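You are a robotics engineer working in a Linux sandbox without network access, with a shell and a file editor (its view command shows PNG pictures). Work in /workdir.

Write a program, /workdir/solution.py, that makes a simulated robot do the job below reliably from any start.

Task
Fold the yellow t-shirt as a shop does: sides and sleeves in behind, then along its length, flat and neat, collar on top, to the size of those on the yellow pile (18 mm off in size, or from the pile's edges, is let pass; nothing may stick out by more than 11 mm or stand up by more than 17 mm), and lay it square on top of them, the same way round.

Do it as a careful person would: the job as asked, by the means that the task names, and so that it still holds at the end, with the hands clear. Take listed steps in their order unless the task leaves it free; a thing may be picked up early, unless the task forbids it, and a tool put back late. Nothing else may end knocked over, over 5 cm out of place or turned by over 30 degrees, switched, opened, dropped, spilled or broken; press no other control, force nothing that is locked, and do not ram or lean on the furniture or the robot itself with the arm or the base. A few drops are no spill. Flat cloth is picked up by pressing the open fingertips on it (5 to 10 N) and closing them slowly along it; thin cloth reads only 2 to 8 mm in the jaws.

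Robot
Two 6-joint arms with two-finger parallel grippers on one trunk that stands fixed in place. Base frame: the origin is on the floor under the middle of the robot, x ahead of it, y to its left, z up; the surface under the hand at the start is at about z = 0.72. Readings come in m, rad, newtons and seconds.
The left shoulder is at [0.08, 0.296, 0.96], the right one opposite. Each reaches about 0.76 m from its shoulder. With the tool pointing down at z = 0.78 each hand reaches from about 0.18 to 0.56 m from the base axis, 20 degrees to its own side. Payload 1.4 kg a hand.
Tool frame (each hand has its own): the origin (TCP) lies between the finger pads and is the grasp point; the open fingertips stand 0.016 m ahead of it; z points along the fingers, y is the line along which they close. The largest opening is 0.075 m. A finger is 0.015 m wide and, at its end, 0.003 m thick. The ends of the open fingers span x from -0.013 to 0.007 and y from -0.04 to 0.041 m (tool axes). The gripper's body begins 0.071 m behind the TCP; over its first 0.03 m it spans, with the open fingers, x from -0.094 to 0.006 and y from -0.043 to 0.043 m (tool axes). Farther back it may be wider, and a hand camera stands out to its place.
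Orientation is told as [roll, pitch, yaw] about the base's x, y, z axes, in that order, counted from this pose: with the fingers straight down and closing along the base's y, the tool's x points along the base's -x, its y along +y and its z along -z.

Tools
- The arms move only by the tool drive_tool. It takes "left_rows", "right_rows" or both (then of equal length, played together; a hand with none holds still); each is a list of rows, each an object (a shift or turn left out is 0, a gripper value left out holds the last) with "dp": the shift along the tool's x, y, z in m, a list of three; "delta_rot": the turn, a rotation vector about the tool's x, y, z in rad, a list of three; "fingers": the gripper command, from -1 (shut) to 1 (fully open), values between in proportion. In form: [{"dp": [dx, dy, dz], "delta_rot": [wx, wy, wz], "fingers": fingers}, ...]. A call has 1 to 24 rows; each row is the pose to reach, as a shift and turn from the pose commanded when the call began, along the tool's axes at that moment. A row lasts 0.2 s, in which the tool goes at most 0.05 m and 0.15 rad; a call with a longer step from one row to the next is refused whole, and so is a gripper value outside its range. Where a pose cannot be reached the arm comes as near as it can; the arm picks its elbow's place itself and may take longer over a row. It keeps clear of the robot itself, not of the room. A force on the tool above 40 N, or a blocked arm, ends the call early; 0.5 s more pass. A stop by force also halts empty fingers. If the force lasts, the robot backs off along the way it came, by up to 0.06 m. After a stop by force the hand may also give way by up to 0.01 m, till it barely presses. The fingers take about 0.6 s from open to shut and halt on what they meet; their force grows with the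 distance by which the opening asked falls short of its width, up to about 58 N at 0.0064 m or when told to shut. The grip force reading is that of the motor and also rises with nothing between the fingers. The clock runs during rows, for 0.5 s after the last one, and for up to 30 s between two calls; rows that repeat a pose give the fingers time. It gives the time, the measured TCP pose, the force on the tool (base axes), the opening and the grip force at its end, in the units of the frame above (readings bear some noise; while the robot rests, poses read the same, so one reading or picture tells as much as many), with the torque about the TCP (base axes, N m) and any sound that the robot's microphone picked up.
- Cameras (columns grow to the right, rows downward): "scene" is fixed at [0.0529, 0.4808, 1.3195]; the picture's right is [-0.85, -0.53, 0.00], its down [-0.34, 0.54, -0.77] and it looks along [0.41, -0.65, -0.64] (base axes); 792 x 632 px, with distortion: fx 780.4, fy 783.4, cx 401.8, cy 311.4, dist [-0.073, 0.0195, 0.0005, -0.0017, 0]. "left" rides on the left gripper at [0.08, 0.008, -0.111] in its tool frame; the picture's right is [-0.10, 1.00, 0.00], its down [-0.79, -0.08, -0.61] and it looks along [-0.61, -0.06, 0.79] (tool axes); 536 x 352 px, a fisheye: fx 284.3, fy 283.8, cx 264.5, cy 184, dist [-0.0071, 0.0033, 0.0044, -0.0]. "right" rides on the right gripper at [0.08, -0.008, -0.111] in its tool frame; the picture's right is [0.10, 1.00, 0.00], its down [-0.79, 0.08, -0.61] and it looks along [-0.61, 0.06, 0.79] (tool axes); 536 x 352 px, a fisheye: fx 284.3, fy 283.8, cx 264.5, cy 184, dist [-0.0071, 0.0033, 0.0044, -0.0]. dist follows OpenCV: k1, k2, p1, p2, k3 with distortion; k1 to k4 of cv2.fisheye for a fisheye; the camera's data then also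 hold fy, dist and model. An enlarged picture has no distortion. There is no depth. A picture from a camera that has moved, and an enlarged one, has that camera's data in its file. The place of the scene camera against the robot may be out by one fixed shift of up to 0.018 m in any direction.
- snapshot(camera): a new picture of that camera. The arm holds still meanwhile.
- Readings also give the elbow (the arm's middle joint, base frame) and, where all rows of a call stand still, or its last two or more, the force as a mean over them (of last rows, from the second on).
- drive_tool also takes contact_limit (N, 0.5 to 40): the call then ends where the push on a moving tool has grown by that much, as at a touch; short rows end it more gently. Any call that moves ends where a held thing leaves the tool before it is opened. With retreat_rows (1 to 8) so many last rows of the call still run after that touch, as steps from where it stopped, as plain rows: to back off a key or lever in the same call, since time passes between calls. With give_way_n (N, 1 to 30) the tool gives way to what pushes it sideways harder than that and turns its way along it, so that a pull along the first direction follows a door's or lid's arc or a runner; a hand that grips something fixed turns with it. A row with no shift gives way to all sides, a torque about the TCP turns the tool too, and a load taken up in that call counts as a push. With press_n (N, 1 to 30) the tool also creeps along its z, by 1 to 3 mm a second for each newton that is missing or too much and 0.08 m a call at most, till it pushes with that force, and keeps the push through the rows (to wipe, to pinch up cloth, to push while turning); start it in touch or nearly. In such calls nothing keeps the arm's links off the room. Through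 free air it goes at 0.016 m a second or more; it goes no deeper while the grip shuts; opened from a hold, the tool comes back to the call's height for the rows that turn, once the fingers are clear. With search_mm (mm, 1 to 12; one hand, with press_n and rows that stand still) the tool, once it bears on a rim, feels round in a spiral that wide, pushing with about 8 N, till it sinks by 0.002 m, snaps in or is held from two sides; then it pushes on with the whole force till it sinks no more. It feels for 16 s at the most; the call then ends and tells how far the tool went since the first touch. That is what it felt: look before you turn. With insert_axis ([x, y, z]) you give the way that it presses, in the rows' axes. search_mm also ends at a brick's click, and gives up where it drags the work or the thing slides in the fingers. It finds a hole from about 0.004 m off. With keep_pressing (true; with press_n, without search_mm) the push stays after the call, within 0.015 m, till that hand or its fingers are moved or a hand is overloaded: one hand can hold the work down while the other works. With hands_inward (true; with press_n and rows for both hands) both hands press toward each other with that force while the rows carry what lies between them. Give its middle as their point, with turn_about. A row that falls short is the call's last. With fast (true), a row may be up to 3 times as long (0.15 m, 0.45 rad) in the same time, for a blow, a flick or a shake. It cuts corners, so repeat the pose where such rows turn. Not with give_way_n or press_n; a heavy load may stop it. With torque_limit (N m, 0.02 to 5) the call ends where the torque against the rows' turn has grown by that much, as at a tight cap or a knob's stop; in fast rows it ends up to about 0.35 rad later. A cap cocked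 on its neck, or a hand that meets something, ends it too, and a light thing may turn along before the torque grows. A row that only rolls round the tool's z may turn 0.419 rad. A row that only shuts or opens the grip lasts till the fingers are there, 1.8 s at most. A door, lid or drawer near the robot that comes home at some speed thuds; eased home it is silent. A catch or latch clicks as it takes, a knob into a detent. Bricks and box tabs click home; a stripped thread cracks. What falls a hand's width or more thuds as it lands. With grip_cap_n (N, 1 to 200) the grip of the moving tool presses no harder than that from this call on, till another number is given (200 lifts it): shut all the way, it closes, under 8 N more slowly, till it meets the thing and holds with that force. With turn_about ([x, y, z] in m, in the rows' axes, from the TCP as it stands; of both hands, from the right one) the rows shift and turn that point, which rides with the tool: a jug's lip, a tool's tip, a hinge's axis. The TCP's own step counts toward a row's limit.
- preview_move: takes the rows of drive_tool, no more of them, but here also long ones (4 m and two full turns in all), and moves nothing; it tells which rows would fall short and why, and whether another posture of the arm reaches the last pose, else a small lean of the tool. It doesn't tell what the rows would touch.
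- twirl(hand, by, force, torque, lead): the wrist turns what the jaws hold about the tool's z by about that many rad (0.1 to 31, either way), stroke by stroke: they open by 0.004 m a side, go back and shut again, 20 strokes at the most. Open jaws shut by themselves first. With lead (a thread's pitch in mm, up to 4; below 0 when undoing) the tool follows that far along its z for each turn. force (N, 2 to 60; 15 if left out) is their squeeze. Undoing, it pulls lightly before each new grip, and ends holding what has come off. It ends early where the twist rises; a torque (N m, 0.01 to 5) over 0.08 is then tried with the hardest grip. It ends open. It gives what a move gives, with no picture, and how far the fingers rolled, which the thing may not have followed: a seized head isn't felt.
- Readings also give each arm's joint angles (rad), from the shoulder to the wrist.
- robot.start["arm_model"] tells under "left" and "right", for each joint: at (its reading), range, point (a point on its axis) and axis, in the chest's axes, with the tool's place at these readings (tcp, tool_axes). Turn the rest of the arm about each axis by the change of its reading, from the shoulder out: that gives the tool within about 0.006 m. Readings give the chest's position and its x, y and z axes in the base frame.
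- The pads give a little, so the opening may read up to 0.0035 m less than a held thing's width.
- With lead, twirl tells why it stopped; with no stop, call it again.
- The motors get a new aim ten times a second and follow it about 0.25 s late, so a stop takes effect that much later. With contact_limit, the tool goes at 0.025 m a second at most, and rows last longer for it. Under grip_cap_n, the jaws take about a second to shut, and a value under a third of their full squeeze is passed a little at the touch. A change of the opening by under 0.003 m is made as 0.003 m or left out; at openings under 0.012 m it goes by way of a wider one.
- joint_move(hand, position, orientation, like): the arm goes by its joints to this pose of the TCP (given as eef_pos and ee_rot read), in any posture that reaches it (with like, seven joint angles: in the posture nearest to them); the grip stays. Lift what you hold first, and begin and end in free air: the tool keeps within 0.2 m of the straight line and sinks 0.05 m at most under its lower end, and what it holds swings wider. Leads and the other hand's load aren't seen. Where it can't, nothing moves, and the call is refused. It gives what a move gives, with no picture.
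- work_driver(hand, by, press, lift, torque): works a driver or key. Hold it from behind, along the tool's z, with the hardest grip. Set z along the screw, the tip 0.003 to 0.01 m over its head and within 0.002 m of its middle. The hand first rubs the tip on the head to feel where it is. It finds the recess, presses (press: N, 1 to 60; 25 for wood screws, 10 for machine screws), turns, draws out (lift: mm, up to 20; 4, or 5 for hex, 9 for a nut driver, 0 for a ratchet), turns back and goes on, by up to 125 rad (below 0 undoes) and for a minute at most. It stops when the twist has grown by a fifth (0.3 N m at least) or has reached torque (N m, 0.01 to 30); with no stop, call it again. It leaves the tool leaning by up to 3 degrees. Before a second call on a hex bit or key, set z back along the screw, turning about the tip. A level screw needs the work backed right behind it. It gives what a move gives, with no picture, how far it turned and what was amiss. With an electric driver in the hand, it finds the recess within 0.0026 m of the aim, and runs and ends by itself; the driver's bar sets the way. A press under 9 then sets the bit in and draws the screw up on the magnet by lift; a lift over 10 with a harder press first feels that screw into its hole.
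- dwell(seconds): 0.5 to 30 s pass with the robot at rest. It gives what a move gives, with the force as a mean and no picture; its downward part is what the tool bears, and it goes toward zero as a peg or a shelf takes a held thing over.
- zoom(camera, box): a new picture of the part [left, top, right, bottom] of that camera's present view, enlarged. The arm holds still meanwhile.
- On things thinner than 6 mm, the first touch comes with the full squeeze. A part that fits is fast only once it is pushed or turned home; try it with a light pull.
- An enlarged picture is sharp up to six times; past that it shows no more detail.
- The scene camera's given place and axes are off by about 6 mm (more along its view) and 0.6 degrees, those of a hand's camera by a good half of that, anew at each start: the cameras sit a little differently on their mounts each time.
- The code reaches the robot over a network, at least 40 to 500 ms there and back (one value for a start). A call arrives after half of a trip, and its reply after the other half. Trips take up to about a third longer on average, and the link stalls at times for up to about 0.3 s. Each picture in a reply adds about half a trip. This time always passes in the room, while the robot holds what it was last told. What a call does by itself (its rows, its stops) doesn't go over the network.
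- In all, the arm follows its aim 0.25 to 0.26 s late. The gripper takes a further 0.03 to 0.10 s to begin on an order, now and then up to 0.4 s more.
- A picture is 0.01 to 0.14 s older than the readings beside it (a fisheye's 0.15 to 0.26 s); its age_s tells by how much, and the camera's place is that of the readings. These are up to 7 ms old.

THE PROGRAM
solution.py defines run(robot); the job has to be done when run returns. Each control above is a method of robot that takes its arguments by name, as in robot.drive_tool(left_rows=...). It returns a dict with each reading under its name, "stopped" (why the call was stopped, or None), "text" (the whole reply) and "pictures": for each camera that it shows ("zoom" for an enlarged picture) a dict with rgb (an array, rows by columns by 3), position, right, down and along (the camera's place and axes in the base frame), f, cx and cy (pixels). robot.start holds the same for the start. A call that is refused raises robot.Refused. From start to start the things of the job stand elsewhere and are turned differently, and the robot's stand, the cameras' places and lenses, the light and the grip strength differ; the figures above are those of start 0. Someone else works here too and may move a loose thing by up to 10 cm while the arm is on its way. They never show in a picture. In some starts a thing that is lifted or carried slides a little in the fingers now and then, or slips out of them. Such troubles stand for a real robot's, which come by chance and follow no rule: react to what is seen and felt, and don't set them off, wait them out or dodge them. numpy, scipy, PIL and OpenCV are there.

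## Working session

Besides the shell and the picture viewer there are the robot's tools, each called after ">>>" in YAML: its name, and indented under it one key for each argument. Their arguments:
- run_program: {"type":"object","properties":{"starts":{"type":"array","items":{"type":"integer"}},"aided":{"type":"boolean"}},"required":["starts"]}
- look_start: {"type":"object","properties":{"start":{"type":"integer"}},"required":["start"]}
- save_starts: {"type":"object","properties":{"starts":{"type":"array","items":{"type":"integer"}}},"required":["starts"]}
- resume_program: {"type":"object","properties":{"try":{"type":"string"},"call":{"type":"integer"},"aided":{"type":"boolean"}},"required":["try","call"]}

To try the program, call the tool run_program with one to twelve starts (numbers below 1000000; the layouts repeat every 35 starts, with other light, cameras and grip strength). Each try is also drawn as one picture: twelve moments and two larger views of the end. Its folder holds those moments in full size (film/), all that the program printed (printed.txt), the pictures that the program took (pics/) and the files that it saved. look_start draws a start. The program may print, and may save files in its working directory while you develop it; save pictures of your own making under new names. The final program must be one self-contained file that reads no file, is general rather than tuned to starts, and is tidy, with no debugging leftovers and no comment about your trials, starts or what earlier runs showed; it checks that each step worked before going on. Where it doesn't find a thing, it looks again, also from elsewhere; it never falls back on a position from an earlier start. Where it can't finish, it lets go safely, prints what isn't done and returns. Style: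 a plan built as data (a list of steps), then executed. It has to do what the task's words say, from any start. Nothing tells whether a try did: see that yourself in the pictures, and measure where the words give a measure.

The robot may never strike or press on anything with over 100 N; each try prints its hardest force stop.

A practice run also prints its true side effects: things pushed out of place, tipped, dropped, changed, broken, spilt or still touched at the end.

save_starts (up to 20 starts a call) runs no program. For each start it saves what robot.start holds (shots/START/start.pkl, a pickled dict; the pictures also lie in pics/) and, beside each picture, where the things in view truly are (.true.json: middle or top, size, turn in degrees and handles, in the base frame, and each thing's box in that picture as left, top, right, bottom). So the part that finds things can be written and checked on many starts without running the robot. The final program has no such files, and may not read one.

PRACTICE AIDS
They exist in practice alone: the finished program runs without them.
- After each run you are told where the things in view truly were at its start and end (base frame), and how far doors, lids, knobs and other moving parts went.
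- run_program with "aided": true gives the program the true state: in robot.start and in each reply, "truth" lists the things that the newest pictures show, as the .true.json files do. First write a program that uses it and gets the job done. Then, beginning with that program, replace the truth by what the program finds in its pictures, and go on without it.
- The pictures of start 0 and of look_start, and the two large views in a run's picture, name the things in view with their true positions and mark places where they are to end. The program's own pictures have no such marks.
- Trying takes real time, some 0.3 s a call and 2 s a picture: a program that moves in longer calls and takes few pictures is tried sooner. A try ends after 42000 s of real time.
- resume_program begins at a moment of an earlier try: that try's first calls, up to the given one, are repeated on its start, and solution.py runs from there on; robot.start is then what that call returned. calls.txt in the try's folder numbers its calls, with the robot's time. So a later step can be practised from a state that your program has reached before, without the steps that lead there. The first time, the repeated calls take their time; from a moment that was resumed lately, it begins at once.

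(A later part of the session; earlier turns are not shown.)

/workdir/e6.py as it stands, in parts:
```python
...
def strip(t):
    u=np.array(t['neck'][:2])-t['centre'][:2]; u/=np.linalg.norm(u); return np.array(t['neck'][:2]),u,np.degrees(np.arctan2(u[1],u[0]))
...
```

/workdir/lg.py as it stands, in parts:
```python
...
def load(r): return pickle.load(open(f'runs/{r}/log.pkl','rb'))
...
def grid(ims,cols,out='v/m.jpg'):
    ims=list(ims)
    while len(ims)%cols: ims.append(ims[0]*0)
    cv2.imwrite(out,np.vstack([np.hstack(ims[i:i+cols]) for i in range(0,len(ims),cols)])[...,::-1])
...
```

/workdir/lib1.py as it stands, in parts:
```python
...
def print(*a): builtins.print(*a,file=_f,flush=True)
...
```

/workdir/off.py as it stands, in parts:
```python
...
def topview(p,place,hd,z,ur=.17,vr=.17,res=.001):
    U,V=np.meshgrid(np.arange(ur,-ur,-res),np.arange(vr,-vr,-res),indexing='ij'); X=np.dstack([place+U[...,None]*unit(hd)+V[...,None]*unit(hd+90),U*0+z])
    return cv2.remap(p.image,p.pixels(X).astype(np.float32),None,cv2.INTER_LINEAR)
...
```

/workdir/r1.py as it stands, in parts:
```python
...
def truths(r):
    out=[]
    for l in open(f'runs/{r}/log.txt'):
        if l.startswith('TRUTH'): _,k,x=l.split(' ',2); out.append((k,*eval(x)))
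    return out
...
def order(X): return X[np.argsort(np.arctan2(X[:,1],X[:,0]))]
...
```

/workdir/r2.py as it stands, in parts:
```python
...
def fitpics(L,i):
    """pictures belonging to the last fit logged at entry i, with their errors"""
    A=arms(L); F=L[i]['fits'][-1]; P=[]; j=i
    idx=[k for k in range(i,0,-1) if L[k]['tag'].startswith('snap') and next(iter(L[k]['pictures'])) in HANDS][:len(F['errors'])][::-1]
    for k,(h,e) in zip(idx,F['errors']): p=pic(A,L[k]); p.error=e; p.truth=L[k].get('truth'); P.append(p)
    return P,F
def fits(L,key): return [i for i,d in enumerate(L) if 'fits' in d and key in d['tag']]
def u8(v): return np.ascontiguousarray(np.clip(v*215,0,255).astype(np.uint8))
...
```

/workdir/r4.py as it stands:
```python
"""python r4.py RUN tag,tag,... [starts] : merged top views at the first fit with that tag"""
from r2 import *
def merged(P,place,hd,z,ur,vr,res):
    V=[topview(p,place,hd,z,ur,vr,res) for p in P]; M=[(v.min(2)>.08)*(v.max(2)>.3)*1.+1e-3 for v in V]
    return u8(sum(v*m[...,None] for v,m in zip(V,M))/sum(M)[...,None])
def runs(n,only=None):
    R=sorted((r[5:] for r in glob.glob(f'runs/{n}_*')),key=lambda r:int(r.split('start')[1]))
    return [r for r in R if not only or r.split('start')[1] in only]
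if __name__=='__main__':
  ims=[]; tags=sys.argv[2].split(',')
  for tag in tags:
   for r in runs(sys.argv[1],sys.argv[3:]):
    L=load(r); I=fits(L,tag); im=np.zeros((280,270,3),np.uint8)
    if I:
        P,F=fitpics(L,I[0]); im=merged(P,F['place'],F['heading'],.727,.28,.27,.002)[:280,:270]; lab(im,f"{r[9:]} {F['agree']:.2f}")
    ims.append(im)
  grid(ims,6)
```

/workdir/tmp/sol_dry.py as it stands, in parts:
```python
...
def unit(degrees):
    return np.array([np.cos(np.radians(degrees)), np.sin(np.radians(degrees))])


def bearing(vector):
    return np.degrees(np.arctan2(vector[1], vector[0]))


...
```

>>> run_program:
  starts: [5,3,4,26,7,13,16,30,9,29,34,8]
  aided: true

```text
start 5: the program ran to its end; ended at 180 s after 109 calls; force stops 0; side effects: none; picture: runs/019_start5/film.png
truly, at the start (base frame, m): yellow t-shirt middle [0.42, -0.006, 0.722], its own corners (two of the hem, then the upper outer ends) [[0.163, 0.18, 0.722], [0.158, -0.185, 0.723], [0.543, -0.282, 0.723], [0.551, 0.266, 0.723]], the middle of its top edge [0.644, -0.01, 0.722], 100% lying open; folded yellow t-shirt middle [0.328, -0.399, 0.772], turned -76.0 degrees; folded yellow t-shirt middle [0.34, -0.393, 0.751], turned -75.0 degrees; folded yellow t-shirt middle [0.333, -0.389, 0.73], turned -78.0 degrees; red tape gun middle [0.364, 0.464, 0.749], turned 10.0 degrees
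truly, at the end (base frame, m): yellow t-shirt middle [0.352, -0.388, 0.794], its own corners (two of the hem, then the upper outer ends) [[0.472, -0.341, 0.789], [0.46, -0.447, 0.782], [0.408, -0.356, 0.788], [0.433, -0.425, 0.794]], the middle of its top edge [0.463, -0.432, 0.786], 27% lying open; folded yellow t-shirt middle [0.338, -0.392, 0.772], turned -96.0 degrees; folded yellow t-shirt middle [0.347, -0.399, 0.751], turned -95.0 degrees; folded yellow t-shirt middle [0.342, -0.396, 0.73], turned -98.0 degrees; red tape gun middle [0.364, 0.464, 0.749], turned 10.0 degrees

start 3: the program ran to its end; ended at 193 s after 116 calls; force stops 0; side effects: none; picture: runs/019_start3/film.png
truly, at the start (base frame, m): yellow t-shirt middle [0.506, -0.073, 0.722], its own corners (two of the hem, then the upper outer ends) [[0.275, 0.144, 0.722], [0.223, -0.217, 0.723], [0.593, -0.363, 0.723], [0.67, 0.18, 0.723]], the middle of its top edge [0.728, -0.105, 0.722], 100% lying open; folded yellow t-shirt middle [0.475, -0.548, 0.772], turned -88.0 degrees; folded yellow t-shirt middle [0.488, -0.547, 0.751], turned -87.0 degrees; folded yellow t-shirt middle [0.479, -0.544, 0.73], turned -90.0 degrees; red tape gun middle [0.414, 0.364, 0.749], turned 10.0 degrees
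truly, at the end (base frame, m): yellow t-shirt middle [0.482, -0.527, 0.793], its own corners (two of the hem, then the upper outer ends) [[0.58, -0.471, 0.788], [0.593, -0.567, 0.789], [0.559, -0.52, 0.787], [0.561, -0.547, 0.801]], the middle of its top edge [0.596, -0.523, 0.776], 28% lying open; folded yellow t-shirt middle [0.469, -0.549, 0.772], turned -93.0 degrees; folded yellow t-shirt middle [0.484, -0.551, 0.751], turned -92.0 degrees; red tape gun middle [0.414, 0.364, 0.749], turned 10.0 degrees; folded yellow t-shirt middle [0.479, -0.546, 0.73], turned -93.0 degrees
truly, parts that move: brown carton right bottom flap turns from 90 (shut) to 0 (open) degrees: -0 at the start, -0 to -0 on the way, -0 at the end; brown carton right wall turns from 90 (shut) to 0 (open) degrees: 2 at the start, 2 to 2 on the way, 2 at the end; brown carton right top flap turns from 90 (shut) to 0 (open) degrees: -0 at the start, -0 to -0 on the way, -0 at the end; brown carton back bottom flap turns from 90 (shut) to 0 (open) degrees: 0 at the start, 0 to 0 on the way, 0 at the end; brown carton back wall turns from 90 (shut) to 0 (open) degrees: 178 at the start, 178 to 178 on the way, 178 at the end; brown carton back top flap turns from 90 (shut) to 0 (open) degrees: 0 at the start, 0 to 0 on the way, 0 at the end

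start 4: the program ran to its end; ended at 177 s after 110 calls; force stops 0; side effects: none; picture: runs/019_start4/film.png
truly, at the start (base frame, m): yellow t-shirt middle [0.434, 0.064, 0.722], its own corners (two of the hem, then the upper outer ends) [[0.173, 0.245, 0.722], [0.175, -0.12, 0.723], [0.562, -0.21, 0.723], [0.559, 0.339, 0.723]], the middle of its top edge [0.658, 0.065, 0.722], 100% lying open; folded yellow t-shirt middle [0.31, -0.403, 0.772], turned -90.0 degrees; red tape gun middle [0.364, 0.464, 0.749], turned 10.0 degrees; folded yellow t-shirt middle [0.321, -0.404, 0.751], turned -89.0 degrees; folded yellow t-shirt middle [0.313, -0.4, 0.73], turned -92.0 degrees
truly, at the end (base frame, m): yellow t-shirt middle [0.317, -0.398, 0.791], its own corners (two of the hem, then the upper outer ends) [[0.42, -0.36, 0.778], [0.411, -0.471, 0.767], [0.392, -0.4, 0.785], [0.377, -0.449, 0.796]], the middle of its top edge [0.422, -0.427, 0.762], 28% lying open; folded yellow t-shirt middle [0.271, -0.404, 0.772], turned -101.0 degrees; folded yellow t-shirt middle [0.302, -0.42, 0.751], turned -102.0 degrees; folded yellow t-shirt middle [0.299, -0.412, 0.73], turned -104.0 degrees; red tape gun middle [0.364, 0.464, 0.749], turned 10.0 degrees
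truly, parts that move: brown carton right top flap turns from 90 (shut) to 0 (open) degrees: -0 at the start, -0 to -0 on the way, -0 at the end

start 26: the program ran to its end; ended at 188 s after 100 calls; force stops 0; side effects: none; picture: runs/019_start26/film.png
truly, at the start (base frame, m): yellow t-shirt middle [0.481, 0.152, 0.722], its own corners (two of the hem, then the upper outer ends) [[0.219, 0.331, 0.722], [0.224, -0.034, 0.723], [0.612, -0.12, 0.723], [0.604, 0.428, 0.723]], the middle of its top edge [0.705, 0.155, 0.722], 100% lying open; folded yellow t-shirt middle [0.483, -0.343, 0.772], turned -86.0 degrees; folded yellow t-shirt middle [0.496, -0.34, 0.751], turned -85.0 degrees; folded yellow t-shirt middle [0.489, -0.337, 0.73], turned -88.0 degrees; red tape gun middle [0.414, 0.564, 0.749], turned 10.0 degrees
truly, at the end (base frame, m): yellow t-shirt middle [0.486, -0.334, 0.795], its own corners (two of the hem, then the upper outer ends) [[0.591, -0.279, 0.79], [0.6, -0.436, 0.768], [0.557, -0.311, 0.789], [0.569, -0.332, 0.794]], the middle of its top edge [0.597, -0.344, 0.783], 29% lying open; folded yellow t-shirt middle [0.468, -0.337, 0.772], turned -90.0 degrees; folded yellow t-shirt middle [0.481, -0.338, 0.751], turned -89.0 degrees; folded yellow t-shirt middle [0.472, -0.335, 0.73], turned -91.0 degrees; red tape gun middle [0.414, 0.564, 0.749], turned 10.0 degrees
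truly, parts that move: brown carton right top flap turns from 90 (shut) to 0 (open) degrees: -0 at the start, -0 to -0 on the way, -0 at the end

start 7: the program ran to its end; ended at 152 s after 100 calls; force stops 0; side effects: none; picture: runs/019_start7/film.png
truly, at the start (base frame, m): yellow t-shirt middle [0.52, 0.118, 0.722], its own corners (two of the hem, then the upper outer ends) [[0.272, 0.316, 0.722], [0.25, -0.048, 0.723], [0.63, -0.163, 0.722], [0.663, 0.385, 0.723]], the middle of its top edge [0.744, 0.105, 0.722], 100% lying open; folded yellow t-shirt middle [0.405, -0.291, 0.772], turned -96.0 degrees; folded yellow t-shirt middle [0.414, -0.297, 0.751], turned -95.0 degrees; folded yellow t-shirt middle [0.408, -0.293, 0.73], turned -98.0 degrees; red tape gun middle [0.414, 0.564, 0.749], turned 10.0 degrees
truly, at the end (base frame, m): yellow t-shirt middle [0.409, -0.286, 0.794], its own corners (two of the hem, then the upper outer ends) [[0.523, -0.245, 0.794], [0.506, -0.34, 0.791], [0.485, -0.288, 0.791], [0.509, -0.275, 0.79]], the middle of its top edge [0.52, -0.322, 0.788], 30% lying open; folded yellow t-shirt middle [0.395, -0.283, 0.772], turned -97.0 degrees; folded yellow t-shirt middle [0.408, -0.291, 0.751], turned -96.0 degrees; folded yellow t-shirt middle [0.403, -0.288, 0.73], turned -99.0 degrees; red tape gun middle [0.414, 0.564, 0.749], turned 10.0 degrees

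start 13: the program ran to its end; ended at 191 s after 116 calls; force stops 0; side effects: ht pile was pushed out of place; picture: runs/019_start13/film.png
truly, at the start (base frame, m): yellow t-shirt middle [0.471, -0.071, 0.722], its own corners (two of the hem, then the upper outer ends) [[0.222, 0.126, 0.722], [0.202, -0.239, 0.723], [0.583, -0.352, 0.723], [0.612, 0.196, 0.723]], the middle of its top edge [0.695, -0.083, 0.722], 100% lying open; folded yellow t-shirt middle [0.343, -0.514, 0.772], turned -76.0 degrees; folded yellow t-shirt middle [0.355, -0.508, 0.751], turned -75.0 degrees; folded yellow t-shirt middle [0.348, -0.504, 0.73], turned -77.0 degrees; red tape gun middle [0.364, 0.364, 0.749], turned 10.0 degrees
truly, at the end (base frame, m): yellow t-shirt middle [0.377, -0.518, 0.782], its own corners (two of the hem, then the upper outer ends) [[0.461, -0.459, 0.731], [0.47, -0.526, 0.742], [0.434, -0.475, 0.766], [0.451, -0.544, 0.775]], the middle of its top edge [0.478, -0.525, 0.732], 26% lying open; folded yellow t-shirt middle [0.267, -0.523, 0.772], turned -80.0 degrees; red tape gun middle [0.364, 0.364, 0.749], turned 10.0 degrees; folded yellow t-shirt middle [0.329, -0.508, 0.751], turned -79.0 degrees; folded yellow t-shirt middle [0.334, -0.505, 0.73], turned -81.0 degrees; brown carton right wall middle [0.34, 0.595, 0.724], turned to 2.0 degrees (shut 90.0, open 0.0); brown carton right bottom flap middle [0.258, 0.595, 0.724], turned to -0.0 degrees (shut 90.0, open 0.0); brown carton back wall middle [0.34, 0.63, 0.731], turned to 178.0 degrees (shut 90.0, open 0.0); brown carton back bottom flap middle [0.254, 0.63, 0.731], turned to 0.0 degrees (shut 90.0, open 0.0); brown carton back top flap middle [0.427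, 0.63, 0.731], turned to 0.0 degrees (shut 90.0, open 0.0)
truly, parts that move: brown carton right bottom flap turns from 90 (shut) to 0 (open) degrees: -0 at the start, -0 to -0 on the way, -0 at the end; brown carton back wall turns from 90 (shut) to 0 (open) degrees: 178 at the start, 178 to 178 on the way, 178 at the end; brown carton right wall turns from 90 (shut) to 0 (open) degrees: 2 at the start, 2 to 2 on the way, 2 at the end; brown carton right top flap turns from 90 (shut) to 0 (open) degrees: -0 at the start, -0 to -0 on the way, -0 at the end; brown carton back bottom flap turns from 90 (shut) to 0 (open) degrees: 0 at the start, 0 to 0 on the way, 0 at the end; brown carton back top flap turns from 90 (shut) to 0 (open) degrees: 0 at the start, 0 to 0 on the way, 0 at the end

start 16: the program ran to its end; ended at 151 s after 97 calls; force stops 1, the hardest at 40 N; side effects: ht pile was pushed out of place; ht tee is still touched; picture: runs/019_start16/film.png
truly, at the start (base frame, m): yellow t-shirt middle [0.458, 0.095, 0.722], its own corners (two of the hem, then the upper outer ends) [[0.199, 0.278, 0.722], [0.198, -0.087, 0.723], [0.584, -0.18, 0.722], [0.585, 0.369, 0.723]], the middle of its top edge [0.682, 0.095, 0.722], 100% lying open; folded yellow t-shirt middle [0.355, -0.312, 0.772], turned -74.0 degrees; folded yellow t-shirt middle [0.367, -0.307, 0.751], turned -73.0 degrees; folded yellow t-shirt middle [0.36, -0.302, 0.73], turned -75.0 degrees; red tape gun middle [0.364, 0.564, 0.749], turned 10.0 degrees
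truly, at the end (base frame, m): yellow t-shirt middle [0.361, -0.21, 0.798], its own corners (two of the hem, then the upper outer ends) [[0.424, -0.249, 0.786], [0.423, -0.242, 0.791], [0.443, -0.203, 0.796], [0.411, -0.243, 0.8]], the middle of its top edge [0.516, -0.225, 0.771], 29% lying open; folded yellow t-shirt middle [0.362, -0.205, 0.772], turned -100.0 degrees; folded yellow t-shirt middle [0.37, -0.216, 0.751], turned -99.0 degrees; folded yellow t-shirt middle [0.365, -0.213, 0.73], turned -102.0 degrees; red tape gun middle [0.364, 0.564, 0.749], turned 10.0 degrees
Not done: push the pile back to its place (a move was stopped: stopped in row 13 (right hand): the force on the tool passed its limit at 40 N (the readings are from after the stop); the commanded pose is now the measured one).

start 30: the program ran to its end; ended at 201 s after 122 calls; force stops 0; side effects: none; picture: runs/019_start30/film.png
truly, at the start (base frame, m): yellow t-shirt middle [0.475, -0.042, 0.722], its own corners (two of the hem, then the upper outer ends) [[0.227, 0.157, 0.722], [0.204, -0.207, 0.723], [0.584, -0.324, 0.723], [0.619, 0.224, 0.723]], the middle of its top edge [0.699, -0.056, 0.722], 100% lying open; folded yellow t-shirt middle [0.396, -0.445, 0.772], turned -106.0 degrees; folded yellow t-shirt middle [0.404, -0.456, 0.751], turned -105.0 degrees; folded yellow t-shirt middle [0.4, -0.447, 0.73], turned -107.0 degrees
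truly, at the end (base frame, m): yellow t-shirt middle [0.374, -0.426, 0.794], its own corners (two of the hem, then the upper outer ends) [[0.482, -0.395, 0.785], [0.454, -0.488, 0.788], [0.437, -0.41, 0.787], [0.435, -0.493, 0.798]], the middle of its top edge [0.494, -0.482, 0.777], 28% lying open; folded yellow t-shirt middle [0.376, -0.435, 0.772], turned -107.0 degrees; folded yellow t-shirt middle [0.386, -0.445, 0.751], turned -107.0 degrees; folded yellow t-shirt middle [0.382, -0.437, 0.73], turned -109.0 degrees; red tape gun middle [0.414, 0.414, 0.749], turned 10.0 degrees
truly, parts that move: brown carton right bottom flap turns from 90 (shut) to 0 (open) degrees: -0 at the start, -0 to -0 on the way, -0 at the end; brown carton right wall turns from 90 (shut) to 0 (open) degrees: 2 at the start, 2 to 2 on the way, 2 at the end

start 9: the program ran to its end; ended at 181 s after 124 calls; force stops 0; side effects: ht pile was pushed out of place; picture: runs/019_start9/film.png
truly, at the start (base frame, m): yellow t-shirt middle [0.504, 0.095, 0.722], its own corners (two of the hem, then the upper outer ends) [[0.235, 0.264, 0.722], [0.255, -0.101, 0.723], [0.645, -0.172, 0.722], [0.616, 0.376, 0.722]], the middle of its top edge [0.728, 0.108, 0.722], 100% lying open; red tape gun middle [0.414, 0.514, 0.749], turned 10.0 degrees
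truly, at the end (base frame, m): yellow t-shirt middle [0.524, -0.391, 0.778], its own corners (two of the hem, then the upper outer ends) [[0.565, -0.298, 0.722], [0.602, -0.401, 0.723], [0.57, -0.345, 0.734], [0.591, -0.402, 0.756]], the middle of its top edge [0.629, -0.368, 0.722], 26% lying open; folded yellow t-shirt middle [0.426, -0.415, 0.772], turned -71.0 degrees; folded yellow t-shirt middle [0.449, -0.407, 0.751], turned -71.0 degrees; folded yellow t-shirt middle [0.46, -0.399, 0.73], turned -73.0 degrees; red tape gun middle [0.414, 0.514, 0.749], turned 10.0 degrees
truly, parts that move: brown carton right top flap turns from 90 (shut) to 0 (open) degrees: -0 at the start, -0 to -0 on the way, -0 at the end
Not done: push the pile back to its place (the pile is not back in its place).

start 29: the program ran to its end; ended at 172 s after 108 calls; force stops 0; side effects: none; picture: runs/019_start29/film.png
truly, at the start (base frame, m): yellow t-shirt middle [0.428, 0.082, 0.722], its own corners (two of the hem, then the upper outer ends) [[0.158, 0.249, 0.722], [0.18, -0.115, 0.723], [0.571, -0.184, 0.723], [0.538, 0.364, 0.723]], the middle of its top edge [0.652, 0.096, 0.722], 100% lying open; red tape gun middle [0.364, 0.514, 0.749], turned 10.0 degrees
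truly, at the end (base frame, m): yellow t-shirt middle [0.427, -0.403, 0.797], its own corners (two of the hem, then the upper outer ends) [[0.493, -0.369, 0.784], [0.498, -0.464, 0.783], [0.502, -0.418, 0.79], [0.486, -0.416, 0.804]], the middle of its top edge [0.569, -0.372, 0.774], 33% lying open; folded yellow t-shirt middle [0.42, -0.394, 0.772], turned -86.0 degrees; folded yellow t-shirt middle [0.434, -0.392, 0.751], turned -85.0 degrees; folded yellow t-shirt middle [0.428, -0.39, 0.73], turned -88.0 degrees; red tape gun middle [0.364, 0.514, 0.749], turned 10.0 degrees

start 34: the program ran to its end; ended at 170 s after 109 calls; force stops 0; side effects: none; picture: runs/019_start34/film.png
truly, at the start (base frame, m): yellow t-shirt middle [0.439, 0.097, 0.722], its own corners (two of the hem, then the upper outer ends) [[0.173, 0.27, 0.722], [0.187, -0.095, 0.723], [0.576, -0.172, 0.723], [0.555, 0.376, 0.723]], the middle of its top edge [0.663, 0.106, 0.722], 100% lying open; folded yellow t-shirt middle [0.316, -0.333, 0.772], turned -96.0 degrees; red tape gun middle [0.364, 0.514, 0.749], turned 10.0 degrees; folded yellow t-shirt middle [0.324, -0.34, 0.751], turned -95.0 degrees; folded yellow t-shirt middle [0.319, -0.336, 0.73], turned -98.0 degrees
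truly, at the end (base frame, m): yellow t-shirt middle [0.325, -0.32, 0.792], its own corners (two of the hem, then the upper outer ends) [[0.445, -0.287, 0.791], [0.415, -0.372, 0.792], [0.408, -0.349, 0.789], [0.399, -0.334, 0.796]], the middle of its top edge [0.44, -0.335, 0.779], 30% lying open; folded yellow t-shirt middle [0.309, -0.328, 0.772], turned -102.0 degrees; folded yellow t-shirt middle [0.333, -0.343, 0.751], turned -102.0 degrees; folded yellow t-shirt middle [0.329, -0.335, 0.73], turned -105.0 degrees; red tape gun middle [0.364, 0.514, 0.749], turned 10.0 degrees
truly, parts that move: brown carton right top flap turns from 90 (shut) to 0 (open) degrees: -0 at the start, -0 to -0 on the way, -0 at the end

start 8: the program ran to its end; ended at 167 s after 108 calls; force stops 0; side effects: none; picture: runs/019_start8/film.png
truly, at the start (base frame, m): yellow t-shirt middle [0.539, 0.093, 0.722], its own corners (two of the hem, then the upper outer ends) [[0.281, 0.278, 0.722], [0.277, -0.087, 0.723], [0.663, -0.183, 0.723], [0.669, 0.366, 0.723]], the middle of its top edge [0.763, 0.09, 0.722], 100% lying open; folded yellow t-shirt middle [0.352, -0.369, 0.772], turned -87.0 degrees; folded yellow t-shirt middle [0.365, -0.366, 0.751], turned -86.0 degrees; folded yellow t-shirt middle [0.358, -0.363, 0.73], turned -88.0 degrees; red tape gun middle [0.414, 0.514, 0.749], turned 10.0 degrees
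truly, at the end (base frame, m): yellow t-shirt middle [0.377, -0.351, 0.776], its own corners (two of the hem, then the upper outer ends) [[0.457, -0.274, 0.724], [0.484, -0.4, 0.729], [0.433, -0.345, 0.739], [0.44, -0.341, 0.734]], the middle of its top edge [0.477, -0.346, 0.722], 27% lying open; folded yellow t-shirt middle [0.266, -0.366, 0.772], turned -80.0 degrees; folded yellow t-shirt middle [0.299, -0.359, 0.751], turned -80.0 degrees; folded yellow t-shirt middle [0.317, -0.354, 0.73], turned -82.0 degrees; red tape gun middle [0.414, 0.514, 0.749], turned 10.0 degrees
truly, parts that move: brown carton right top flap turns from 90 (shut) to 0 (open) degrees: -0 at the start, -0 to -0 on the way, -0 at the end
```

```bash
cd /workdir; cat > r7.py <<'E'
"""python r7.py RUN : numbers and top views of the packet as laid"""
from r4 import *
ims=[]
for r in runs(sys.argv[1],sys.argv[2:]):
    L=load(r); v=eval(open(f'runs/{r}/log.txt').readline()[4:]); T=truths(r)
    P=[d for d in L if d['tag']=='fold_onto_pile/take/pinch']
    print(r[9:],{k[-5:]:(x[0][0] if k=='LAY' else x) for k,x in v.items() if k!='FOLD_TILTS'},'jaws',[(round(d['left_opening']*1e3,1),round(d['right_opening']*1e3,1)) for d in P],[l.strip()[8:60] for l in open(f'runs/{r}/log.txt') if l.startswith('TROUBLE')][:3])
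    for k,t,pl in T:
        if t and k=='turn_strip':
            nk=np.array(t['neck'][:2]); c=np.array(t['own_corners'])[:2,:2].mean(0); h=bearing(nk-c); o=nk-unit(h)*.2435
            print('    strip',f(order(loc(t['corners'],o,h))),'own',f(loc(t['own_corners'],o,h)),t['top_z'])
        if t and pl and k=='fold_onto_pile':
            o,h=np.array(pl[-1][0][:2]),pl[-1][1]
            print('    laid ',f(order(loc(t['corners'],o,h))),'own',f(loc(t['own_corners']+[t['neck']],o,h),.782),t['top_z'],t['lies_open'],'pile',[int(x*1e3) for x in loc([p[0] for p in pl],o,h)[:2,0]],round(h))
            I=fits(L,'shirt_is_on_pile')
            if I:
                P,F=fitpics(L,I[0]); im=u8(topview(P[0],F['place'],F['heading'],.795,.168,.168,.0012))[:280,:280]; cv2.rectangle(im,(140-89,140-102),(140+89,140+102),(0,0,255),1); ims.append(lab(im,f"{r[9:]} {t['top_z']}"))
grid(ims,6)
E
python r7.py 019
```

```text
3 {'LAY': 0.19, '_SPAN': 0.12, 'FORCE': 12, 'ENING': 0.05} jaws [(7.3, 6.7)] []
    strip (-219  -56) ( 237  -91) ( 237   92) (-225   90) own (-221   13) (-211  -13) ( 140   38) ( 157  -58) 0.752
    laid  ( -89  -76) ( 126  -95) (  93  143) (-118   92) own ( 105   84   7) ( 124  -10   7) (  87   33   5) (  90    7  19) ( 124   34  -4) 0.814 0.29 pile [12, 18] 5
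4 {'LAY': 0.25, '_SPAN': 0.12, 'FORCE': 12, 'ENING': 0.05} jaws [(7.5, 7.1)] []
    strip (-217  -89) ( 243  -92) ( 230   92) (-230   65) own (-227   11) (-219  -11) ( 137   48) ( 152  -76) 0.751
    laid  ( -70  -69) ( 152 -104) ( 144  126) ( -77   99) own ( 138   72  -4) ( 151  -37 -16) ( 118   27   3) ( 113  -23  14) ( 152    7 -20) 0.815 0.28 pile [28, 33] -16
5 {'LAY': 0.145, '_SPAN': 0.12, 'FORCE': 12, 'ENING': 0.05} jaws [(7.0, 6.3)] []
    strip (-223  -94) ( 250  -74) ( 234   93) (-227   84) own (-232    7) (-231   -7) ( 129   77) ( 151  -65) 0.745
    laid  (-109  -68) ( 120 -105) ( 117  116) ( -96   89) own ( 127   66   8) ( 127  -40   0) (  64   43   6) (  97  -22  12) ( 128  -25   4) 0.819 0.27 pile [4, 10] -17
7 {'LAY': 0.19, '_SPAN': 0.16, 'FORCE': 12, 'ENING': 0.05} jaws [(6.7, 7.0)] []
    strip (-220  -95) ( 246  -83) ( 233   92) (-230   90) own (-232   17) (-228  -17) ( 132   54) ( 149  -73) 0.744
    laid  (-112  -79) ( 112 -123) ( 104  128) ( -93   87) own ( 122   53  12) ( 117  -42   9) (  90    5   9) ( 112   21   8) ( 129  -23   7) 0.819 0.3 pile [8, 13] -5
8 {'LAY': 0.25, '_SPAN': 0.16, 'FORCE': 20, 'ENING': 0.06} jaws [(5.6, 5.0)] []
    strip (-228  -88) ( 262  -55) ( 231   99) (-229   84) own (-231   17) (-231  -17) ( 122   40) ( 151  -55) 0.744
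    laid  (   0  -94) ( 203 -122) ( 193  123) (   1   81) own ( 204   55 -55) ( 206  -72 -54) ( 167   -8 -43) ( 174   -5 -47) ( 210  -17 -60) 0.814 0.27 pile [47, 31] -14
9 {'LAY': 0.25, '_SPAN': 0.12, 'FORCE': 20, 'ENING': 0.06} jaws [(30.2, 29.0), (8.0, 8.3)] ['a move was stopped: stopped in row 1 (right hand): t', 'the pile is not back in its place']
    strip (-228 -101) ( 242  -91) ( 228   97) (-232   81) own (-235   13) (-229  -13) ( 138   64) ( 148  -49) 0.744
    laid  (  -2  -86) ( 187 -135) ( 194   97) (  -2   72) own ( 168   66 -60) ( 171  -43 -59) ( 159   19 -48) ( 160  -41 -26) ( 205  -22 -60) 0.819 0.26 pile [37, 24] 20
13 {'LAY': 0.25, '_SPAN': 0.16, 'FORCE': 12, 'ENING': 0.05} jaws [(7.9, 5.5)] []
    strip (-228 -101) ( 244  -82) ( 230   99) (-231   87) own (-233   13) (-232  -13) ( 133   55) ( 152  -62) 0.74
    laid  (  -9 -100) ( 216 -120) ( 205   94) (   6   82) own ( 202   29 -51) ( 199  -39 -39) ( 173   18 -16) ( 178  -52  -7) ( 208  -38 -49) 0.812 0.25 pile [67, 60] -9
16 {'LAY': 0.145, '_SPAN': 0.12, 'FORCE': 20, 'ENING': 0.06} jaws [(4.5, 5.1)] ['a move was stopped: stopped in row 13 (right hand): ']
    strip (-223  -73) ( 244  -52) ( 219   90) (-244   84) own (-231    8) (-179   -8) ( 122   64) ( 138  -12) 0.759
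    laid  (-117  -80) ( 112 -104) ( 117  107) ( -97   98) own (  68  -32   4) (  66  -25   9) (  79   16  14) (  56  -28  18) ( 155    8 -10) 0.829 0.29 pile [4, 10] -9
26 {'LAY': 0.145, '_SPAN': 0.16, 'FORCE': 12, 'ENING': 0.05} jaws [(4.8, 6.1)] []
    strip (-224  -91) ( 262  -55) ( 231  101) (-227   86) own (-226   12) (-233  -12) ( 122   69) ( 154  -43) 0.744
    laid  ( -98  -84) ( 120 -120) ( 107  126) ( -99   84) own ( 122   57   8) ( 131  -99 -15) (  88   25   7) ( 100    4  12) ( 129   -8   1) 0.818 0.29 pile [8, 13] 9
29 {'LAY': 0.145, '_SPAN': 0.16, 'FORCE': 20, 'ENING': 0.06} jaws [(3.9, 4.7)] []
    strip (-204  -72) ( 255  -54) ( 221   97) (-232   84) own (-226   15) (-172  -15) ( 140   42) ( 144  -65) 0.756
    laid  (-116  -96) ( 104 -121) ( 117  110) (-110   98) own (  73   19   2) (  72  -74   1) (  79  -29   8) (  63  -26  22) ( 149   12  -7) 0.83 0.33 pile [7, 13] 5
30 {'LAY': 0.19, '_SPAN': 0.12, 'FORCE': 20, 'ENING': 0.06} jaws [(28.8, 28.5), (8.7, 7.7)] ['a move was stopped: stopped in row 1 (right hand): t']
    strip (-224  -84) ( 241  -94) ( 232   92) (-231   73) own (-230    7) (-222   -7) ( 127   37) ( 150  -66) 0.752
    laid  (-119  -63) ( 109 -114) ( 118  103) (-111   84) own (  89   69   4) (  90  -27   6) (  51   41   5) (  73  -37  16) ( 126   -9  -5) 0.827 0.28 pile [5, 10] -6
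34 {'LAY': 0.19, '_SPAN': 0.16, 'FORCE': 20, 'ENING': 0.06} jaws [(6.4, 4.4)] []
    strip (-230  -83) ( 234 -109) ( 233   92) (-230   82) own (-231   12) (-221  -12) ( 151   39) ( 148  -64) 0.744
    laid  (-104  -77) ( 111 -122) ( 119  120) (-102  103) own ( 124   67  10) ( 113  -21  10) ( 101    0   7) (  89   12  14) ( 130   20  -2) 0.813 0.31 pile [19, 26] -18
```

View /workdir/v/m.jpg

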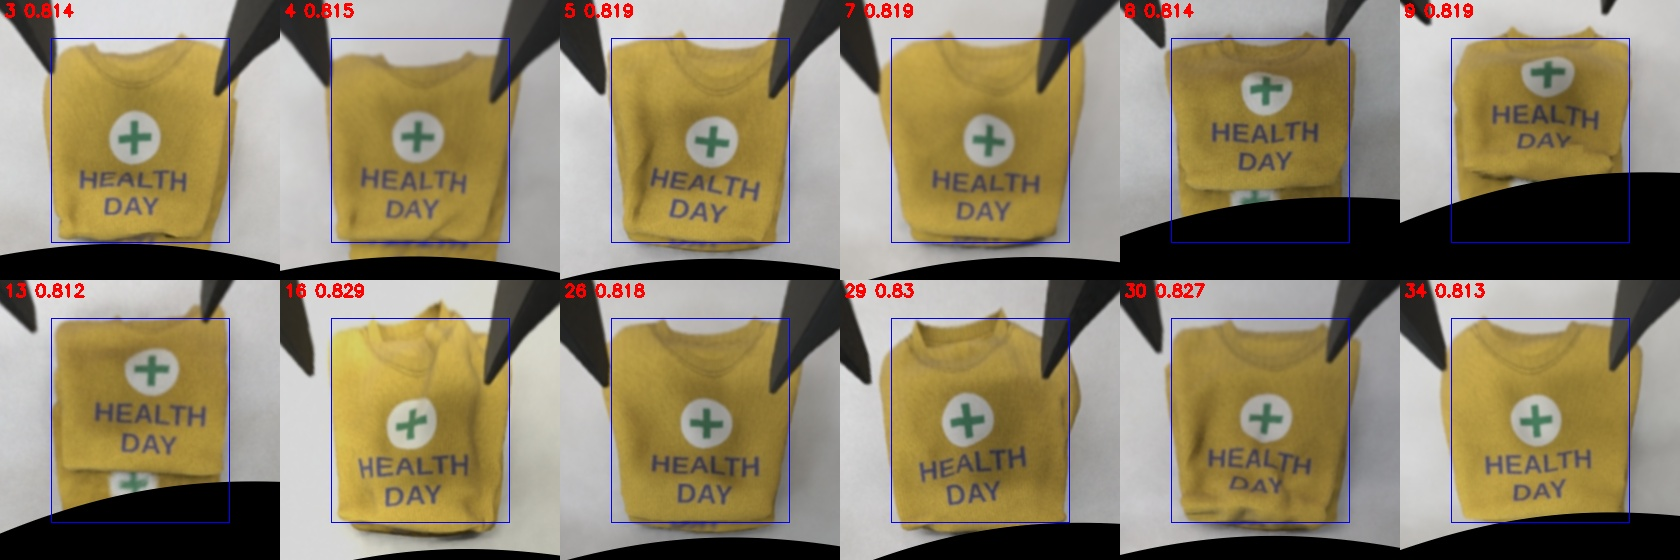

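```bash
cd /workdir; cat > r8.py <<'E'
"""python r8.py RUN step starts : the shirt's own corners in the hands' frame at each picture of a step"""
from r4 import *
for r in runs(sys.argv[1],sys.argv[3:]):
    L=load(r); print(r[9:]); l=rt=None; last=None
    for i,d in enumerate(L):
        l=d.get('left_tip',l); rt=d.get('right_tip',rt)
        t=next((x for x in d.get('truth') or [] if 'neck' in x),None)
        if t and d['tag'].startswith('snap') and sys.argv[2] in d['tag']+L[i-1]['tag'] and 'own_corners' in t:
            o=(l+rt)/2; h=bearing(l-rt)-90; s=f(loc(t['own_corners']+[t['neck']],o[:2],h),o[2])
            if s!=last: print('  %3d %5.1f'%(i,d['clock']),'z%4d dz%3d'%((o[2]-.72)*1e3,(l[2]-rt[2])*1e3),s)
            last=s
E
python r8.py 019 fold_onto_pile 5 7 26 3 | cut -c1-130
```

```text
3
   65 105.0 z 153 dz -1 (-229    3 -152) (-219  -22 -150) ( 131   41 -152) ( 152  -54 -147) ( 235    7 -151)
   68 107.3 z  54 dz  1 (-226   -9 -53) (-215  -35 -51) ( 133   37 -53) ( 156  -58 -48) ( 238    5 -52)
   74 117.9 z  74 dz  5 (-183   23 -72) (-188   -9 -73) (  98   43 -73) ( 122  -52 -68) ( 203   14 -72)
   76 123.0 z 325 dz -3 (   0   60 -212) (   6  -18 -233) (   1   15 -183) (  27   -8 -175) (  31   27 -219)
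   77 123.0 z 325 dz -3 (  -4   59 -212) (   5  -18 -233) (   0   15 -183) (  26   -8 -175) (  30   26 -219)
   78 123.0 z 325 dz -3 (  -5   59 -212) (   2  -19 -233) (  -2   14 -183) (  23   -8 -176) (  24   27 -219)
   80 126.1 z 182 dz  0 (  51   73 -181) (  70  -15 -181) (  39   19 -170) (  69    3 -163) (  97   34 -180)
   84 129.1 z  80 dz -6 ( 201   49 -11) ( 208  -48 -10) ( 177    1 -13) ( 177  -25   0) ( 214   -3 -21)
   86 130.8 z 139 dz -1 ( 213   61 -70) ( 227  -34 -70) ( 192   12 -72) ( 194  -14 -58) ( 229   11 -81)
5
   66 106.0 z 154 dz -1 (-228   22 -152) (-227    7 -152) ( 135   77 -153) ( 152  -66 -149) ( 246   -4 -152)
   69 108.6 z  53 dz  1 (-221   13 -51) (-220   -1 -51) ( 142   68 -52) ( 159  -75 -48) ( 253  -13 -51)
   75 120.0 z  74 dz  2 (-179   22 -72) (-179    2 -73) ( 113   65 -73) ( 118  -84 -69) ( 216  -27 -72)
   77 125.3 z 346 dz -3 (   0   39 -244) (  21  -44 -238) (  10   23 -171) (  34  -37 -198) (  46  -49 -227)
   78 125.3 z 346 dz -3 (   2   38 -244) (  18  -45 -238) (   9   22 -171) (  32  -39 -198) (  46  -50 -227)
   79 125.3 z 346 dz -3 (   0   38 -244) (  20  -46 -238) (   9   22 -171) (  33  -38 -198) (  48  -49 -226)
   81 128.7 z 182 dz -2 ( 142   50 -177) ( 137  -47 -172) ( 116   28 -120) ( 144  -35 -137) ( 158  -40 -168)
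   82 128.7 z 182 dz -2 ( 142   50 -176) ( 137  -47 -172) ( 116   28 -120) ( 144  -35 -137) ( 158  -40 -168)
   85 132.1 z  86 dz  5 ( 226   67 -16) ( 230  -39 -23) ( 165   43 -18) ( 200  -21 -12) ( 229  -24 -19)
   87 134.0 z 137 dz  0 ( 246   58 -68) ( 248  -48 -75) ( 184   35 -69) ( 218  -30 -63) ( 248  -33 -71)
7
   65  99.4 z 154 dz -2 (-241   17 -153) (-238  -17 -153) ( 125   36 -153) ( 136  -91 -149) ( 233  -22 -152)
   68 101.8 z  52 dz  0 (-231    5 -51) (-227  -29 -51) ( 133   42 -51) ( 151  -84 -47) ( 244  -10 -50)
   74 112.8 z  74 dz  6 (-192   23 -72) (-192  -11 -73) (  98   46 -73) ( 105  -84 -69) ( 203  -17 -72)
   76 117.8 z 330 dz -7 (   0   47 -241) (  14  -48 -227) (   2   -2 -182) (  19    6 -204) (  33  -27 -224)
   77 117.8 z 330 dz -7 (  -3   45 -241) (   9  -47 -227) (  -2   -3 -182) (  13    5 -204) (  27  -27 -224)
   78 117.8 z 330 dz -7 (  -7   41 -244) (   8  -53 -227) (  -4   -5 -183) (  12    2 -207) (  24  -34 -225)
   80 120.9 z 181 dz  0 (  67   55 -179) (  69  -44 -177) (  38    1 -166) (  67   24 -180) ( 102  -18 -179)
   84 124.1 z  80 dz  0 ( 214   54  -6) ( 213  -42  -9) ( 184    4  -8) ( 205   21  -9) ( 224  -23 -11)
   86 125.9 z 138 dz  0 ( 232   58 -64) ( 233  -38 -67) ( 204    8 -67) ( 224   26 -68) ( 244  -18 -69)
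26
   65 120.3 z 154 dz  0 (-223   25 -152) (-231    1 -152) ( 127   63 -153) ( 154  -50 -149) ( 245  -12 -152)
   68 124.0 z  52 dz  0 (-219   14 -50) (-226  -10 -50) ( 131   57 -51) ( 159  -56 -47) ( 250  -16 -50)
   74 137.4 z  75 dz  3 (-172   36 -73) (-185    3 -73) (  98   62 -74) ( 127  -54 -69) ( 216  -12 -73)
   76 142.8 z 347 dz -5 (  13   51 -238) (  15  -90 -256) (   5   18 -198) (  28    0 -205) (  48  -17 -234)
   77 142.8 z 347 dz -5 (  13   51 -238) (  15  -90 -256) (   6   18 -198) (  29    0 -205) (  49  -17 -234)
   80 147.7 z 182 dz  0 ( 156   55 -165) ( 124  -93 -180) ( 133   22 -135) ( 148    2 -141) ( 162   -9 -171)
   84 152.5 z  86 dz  4 ( 225   61 -16) ( 236  -95 -37) ( 192   28 -17) ( 204    7 -11) ( 233   -5 -22)
   86 155.1 z 139 dz -1 ( 244   62 -69) ( 258  -94 -92) ( 211   29 -70) ( 224    8 -65) ( 253   -3 -76)
```

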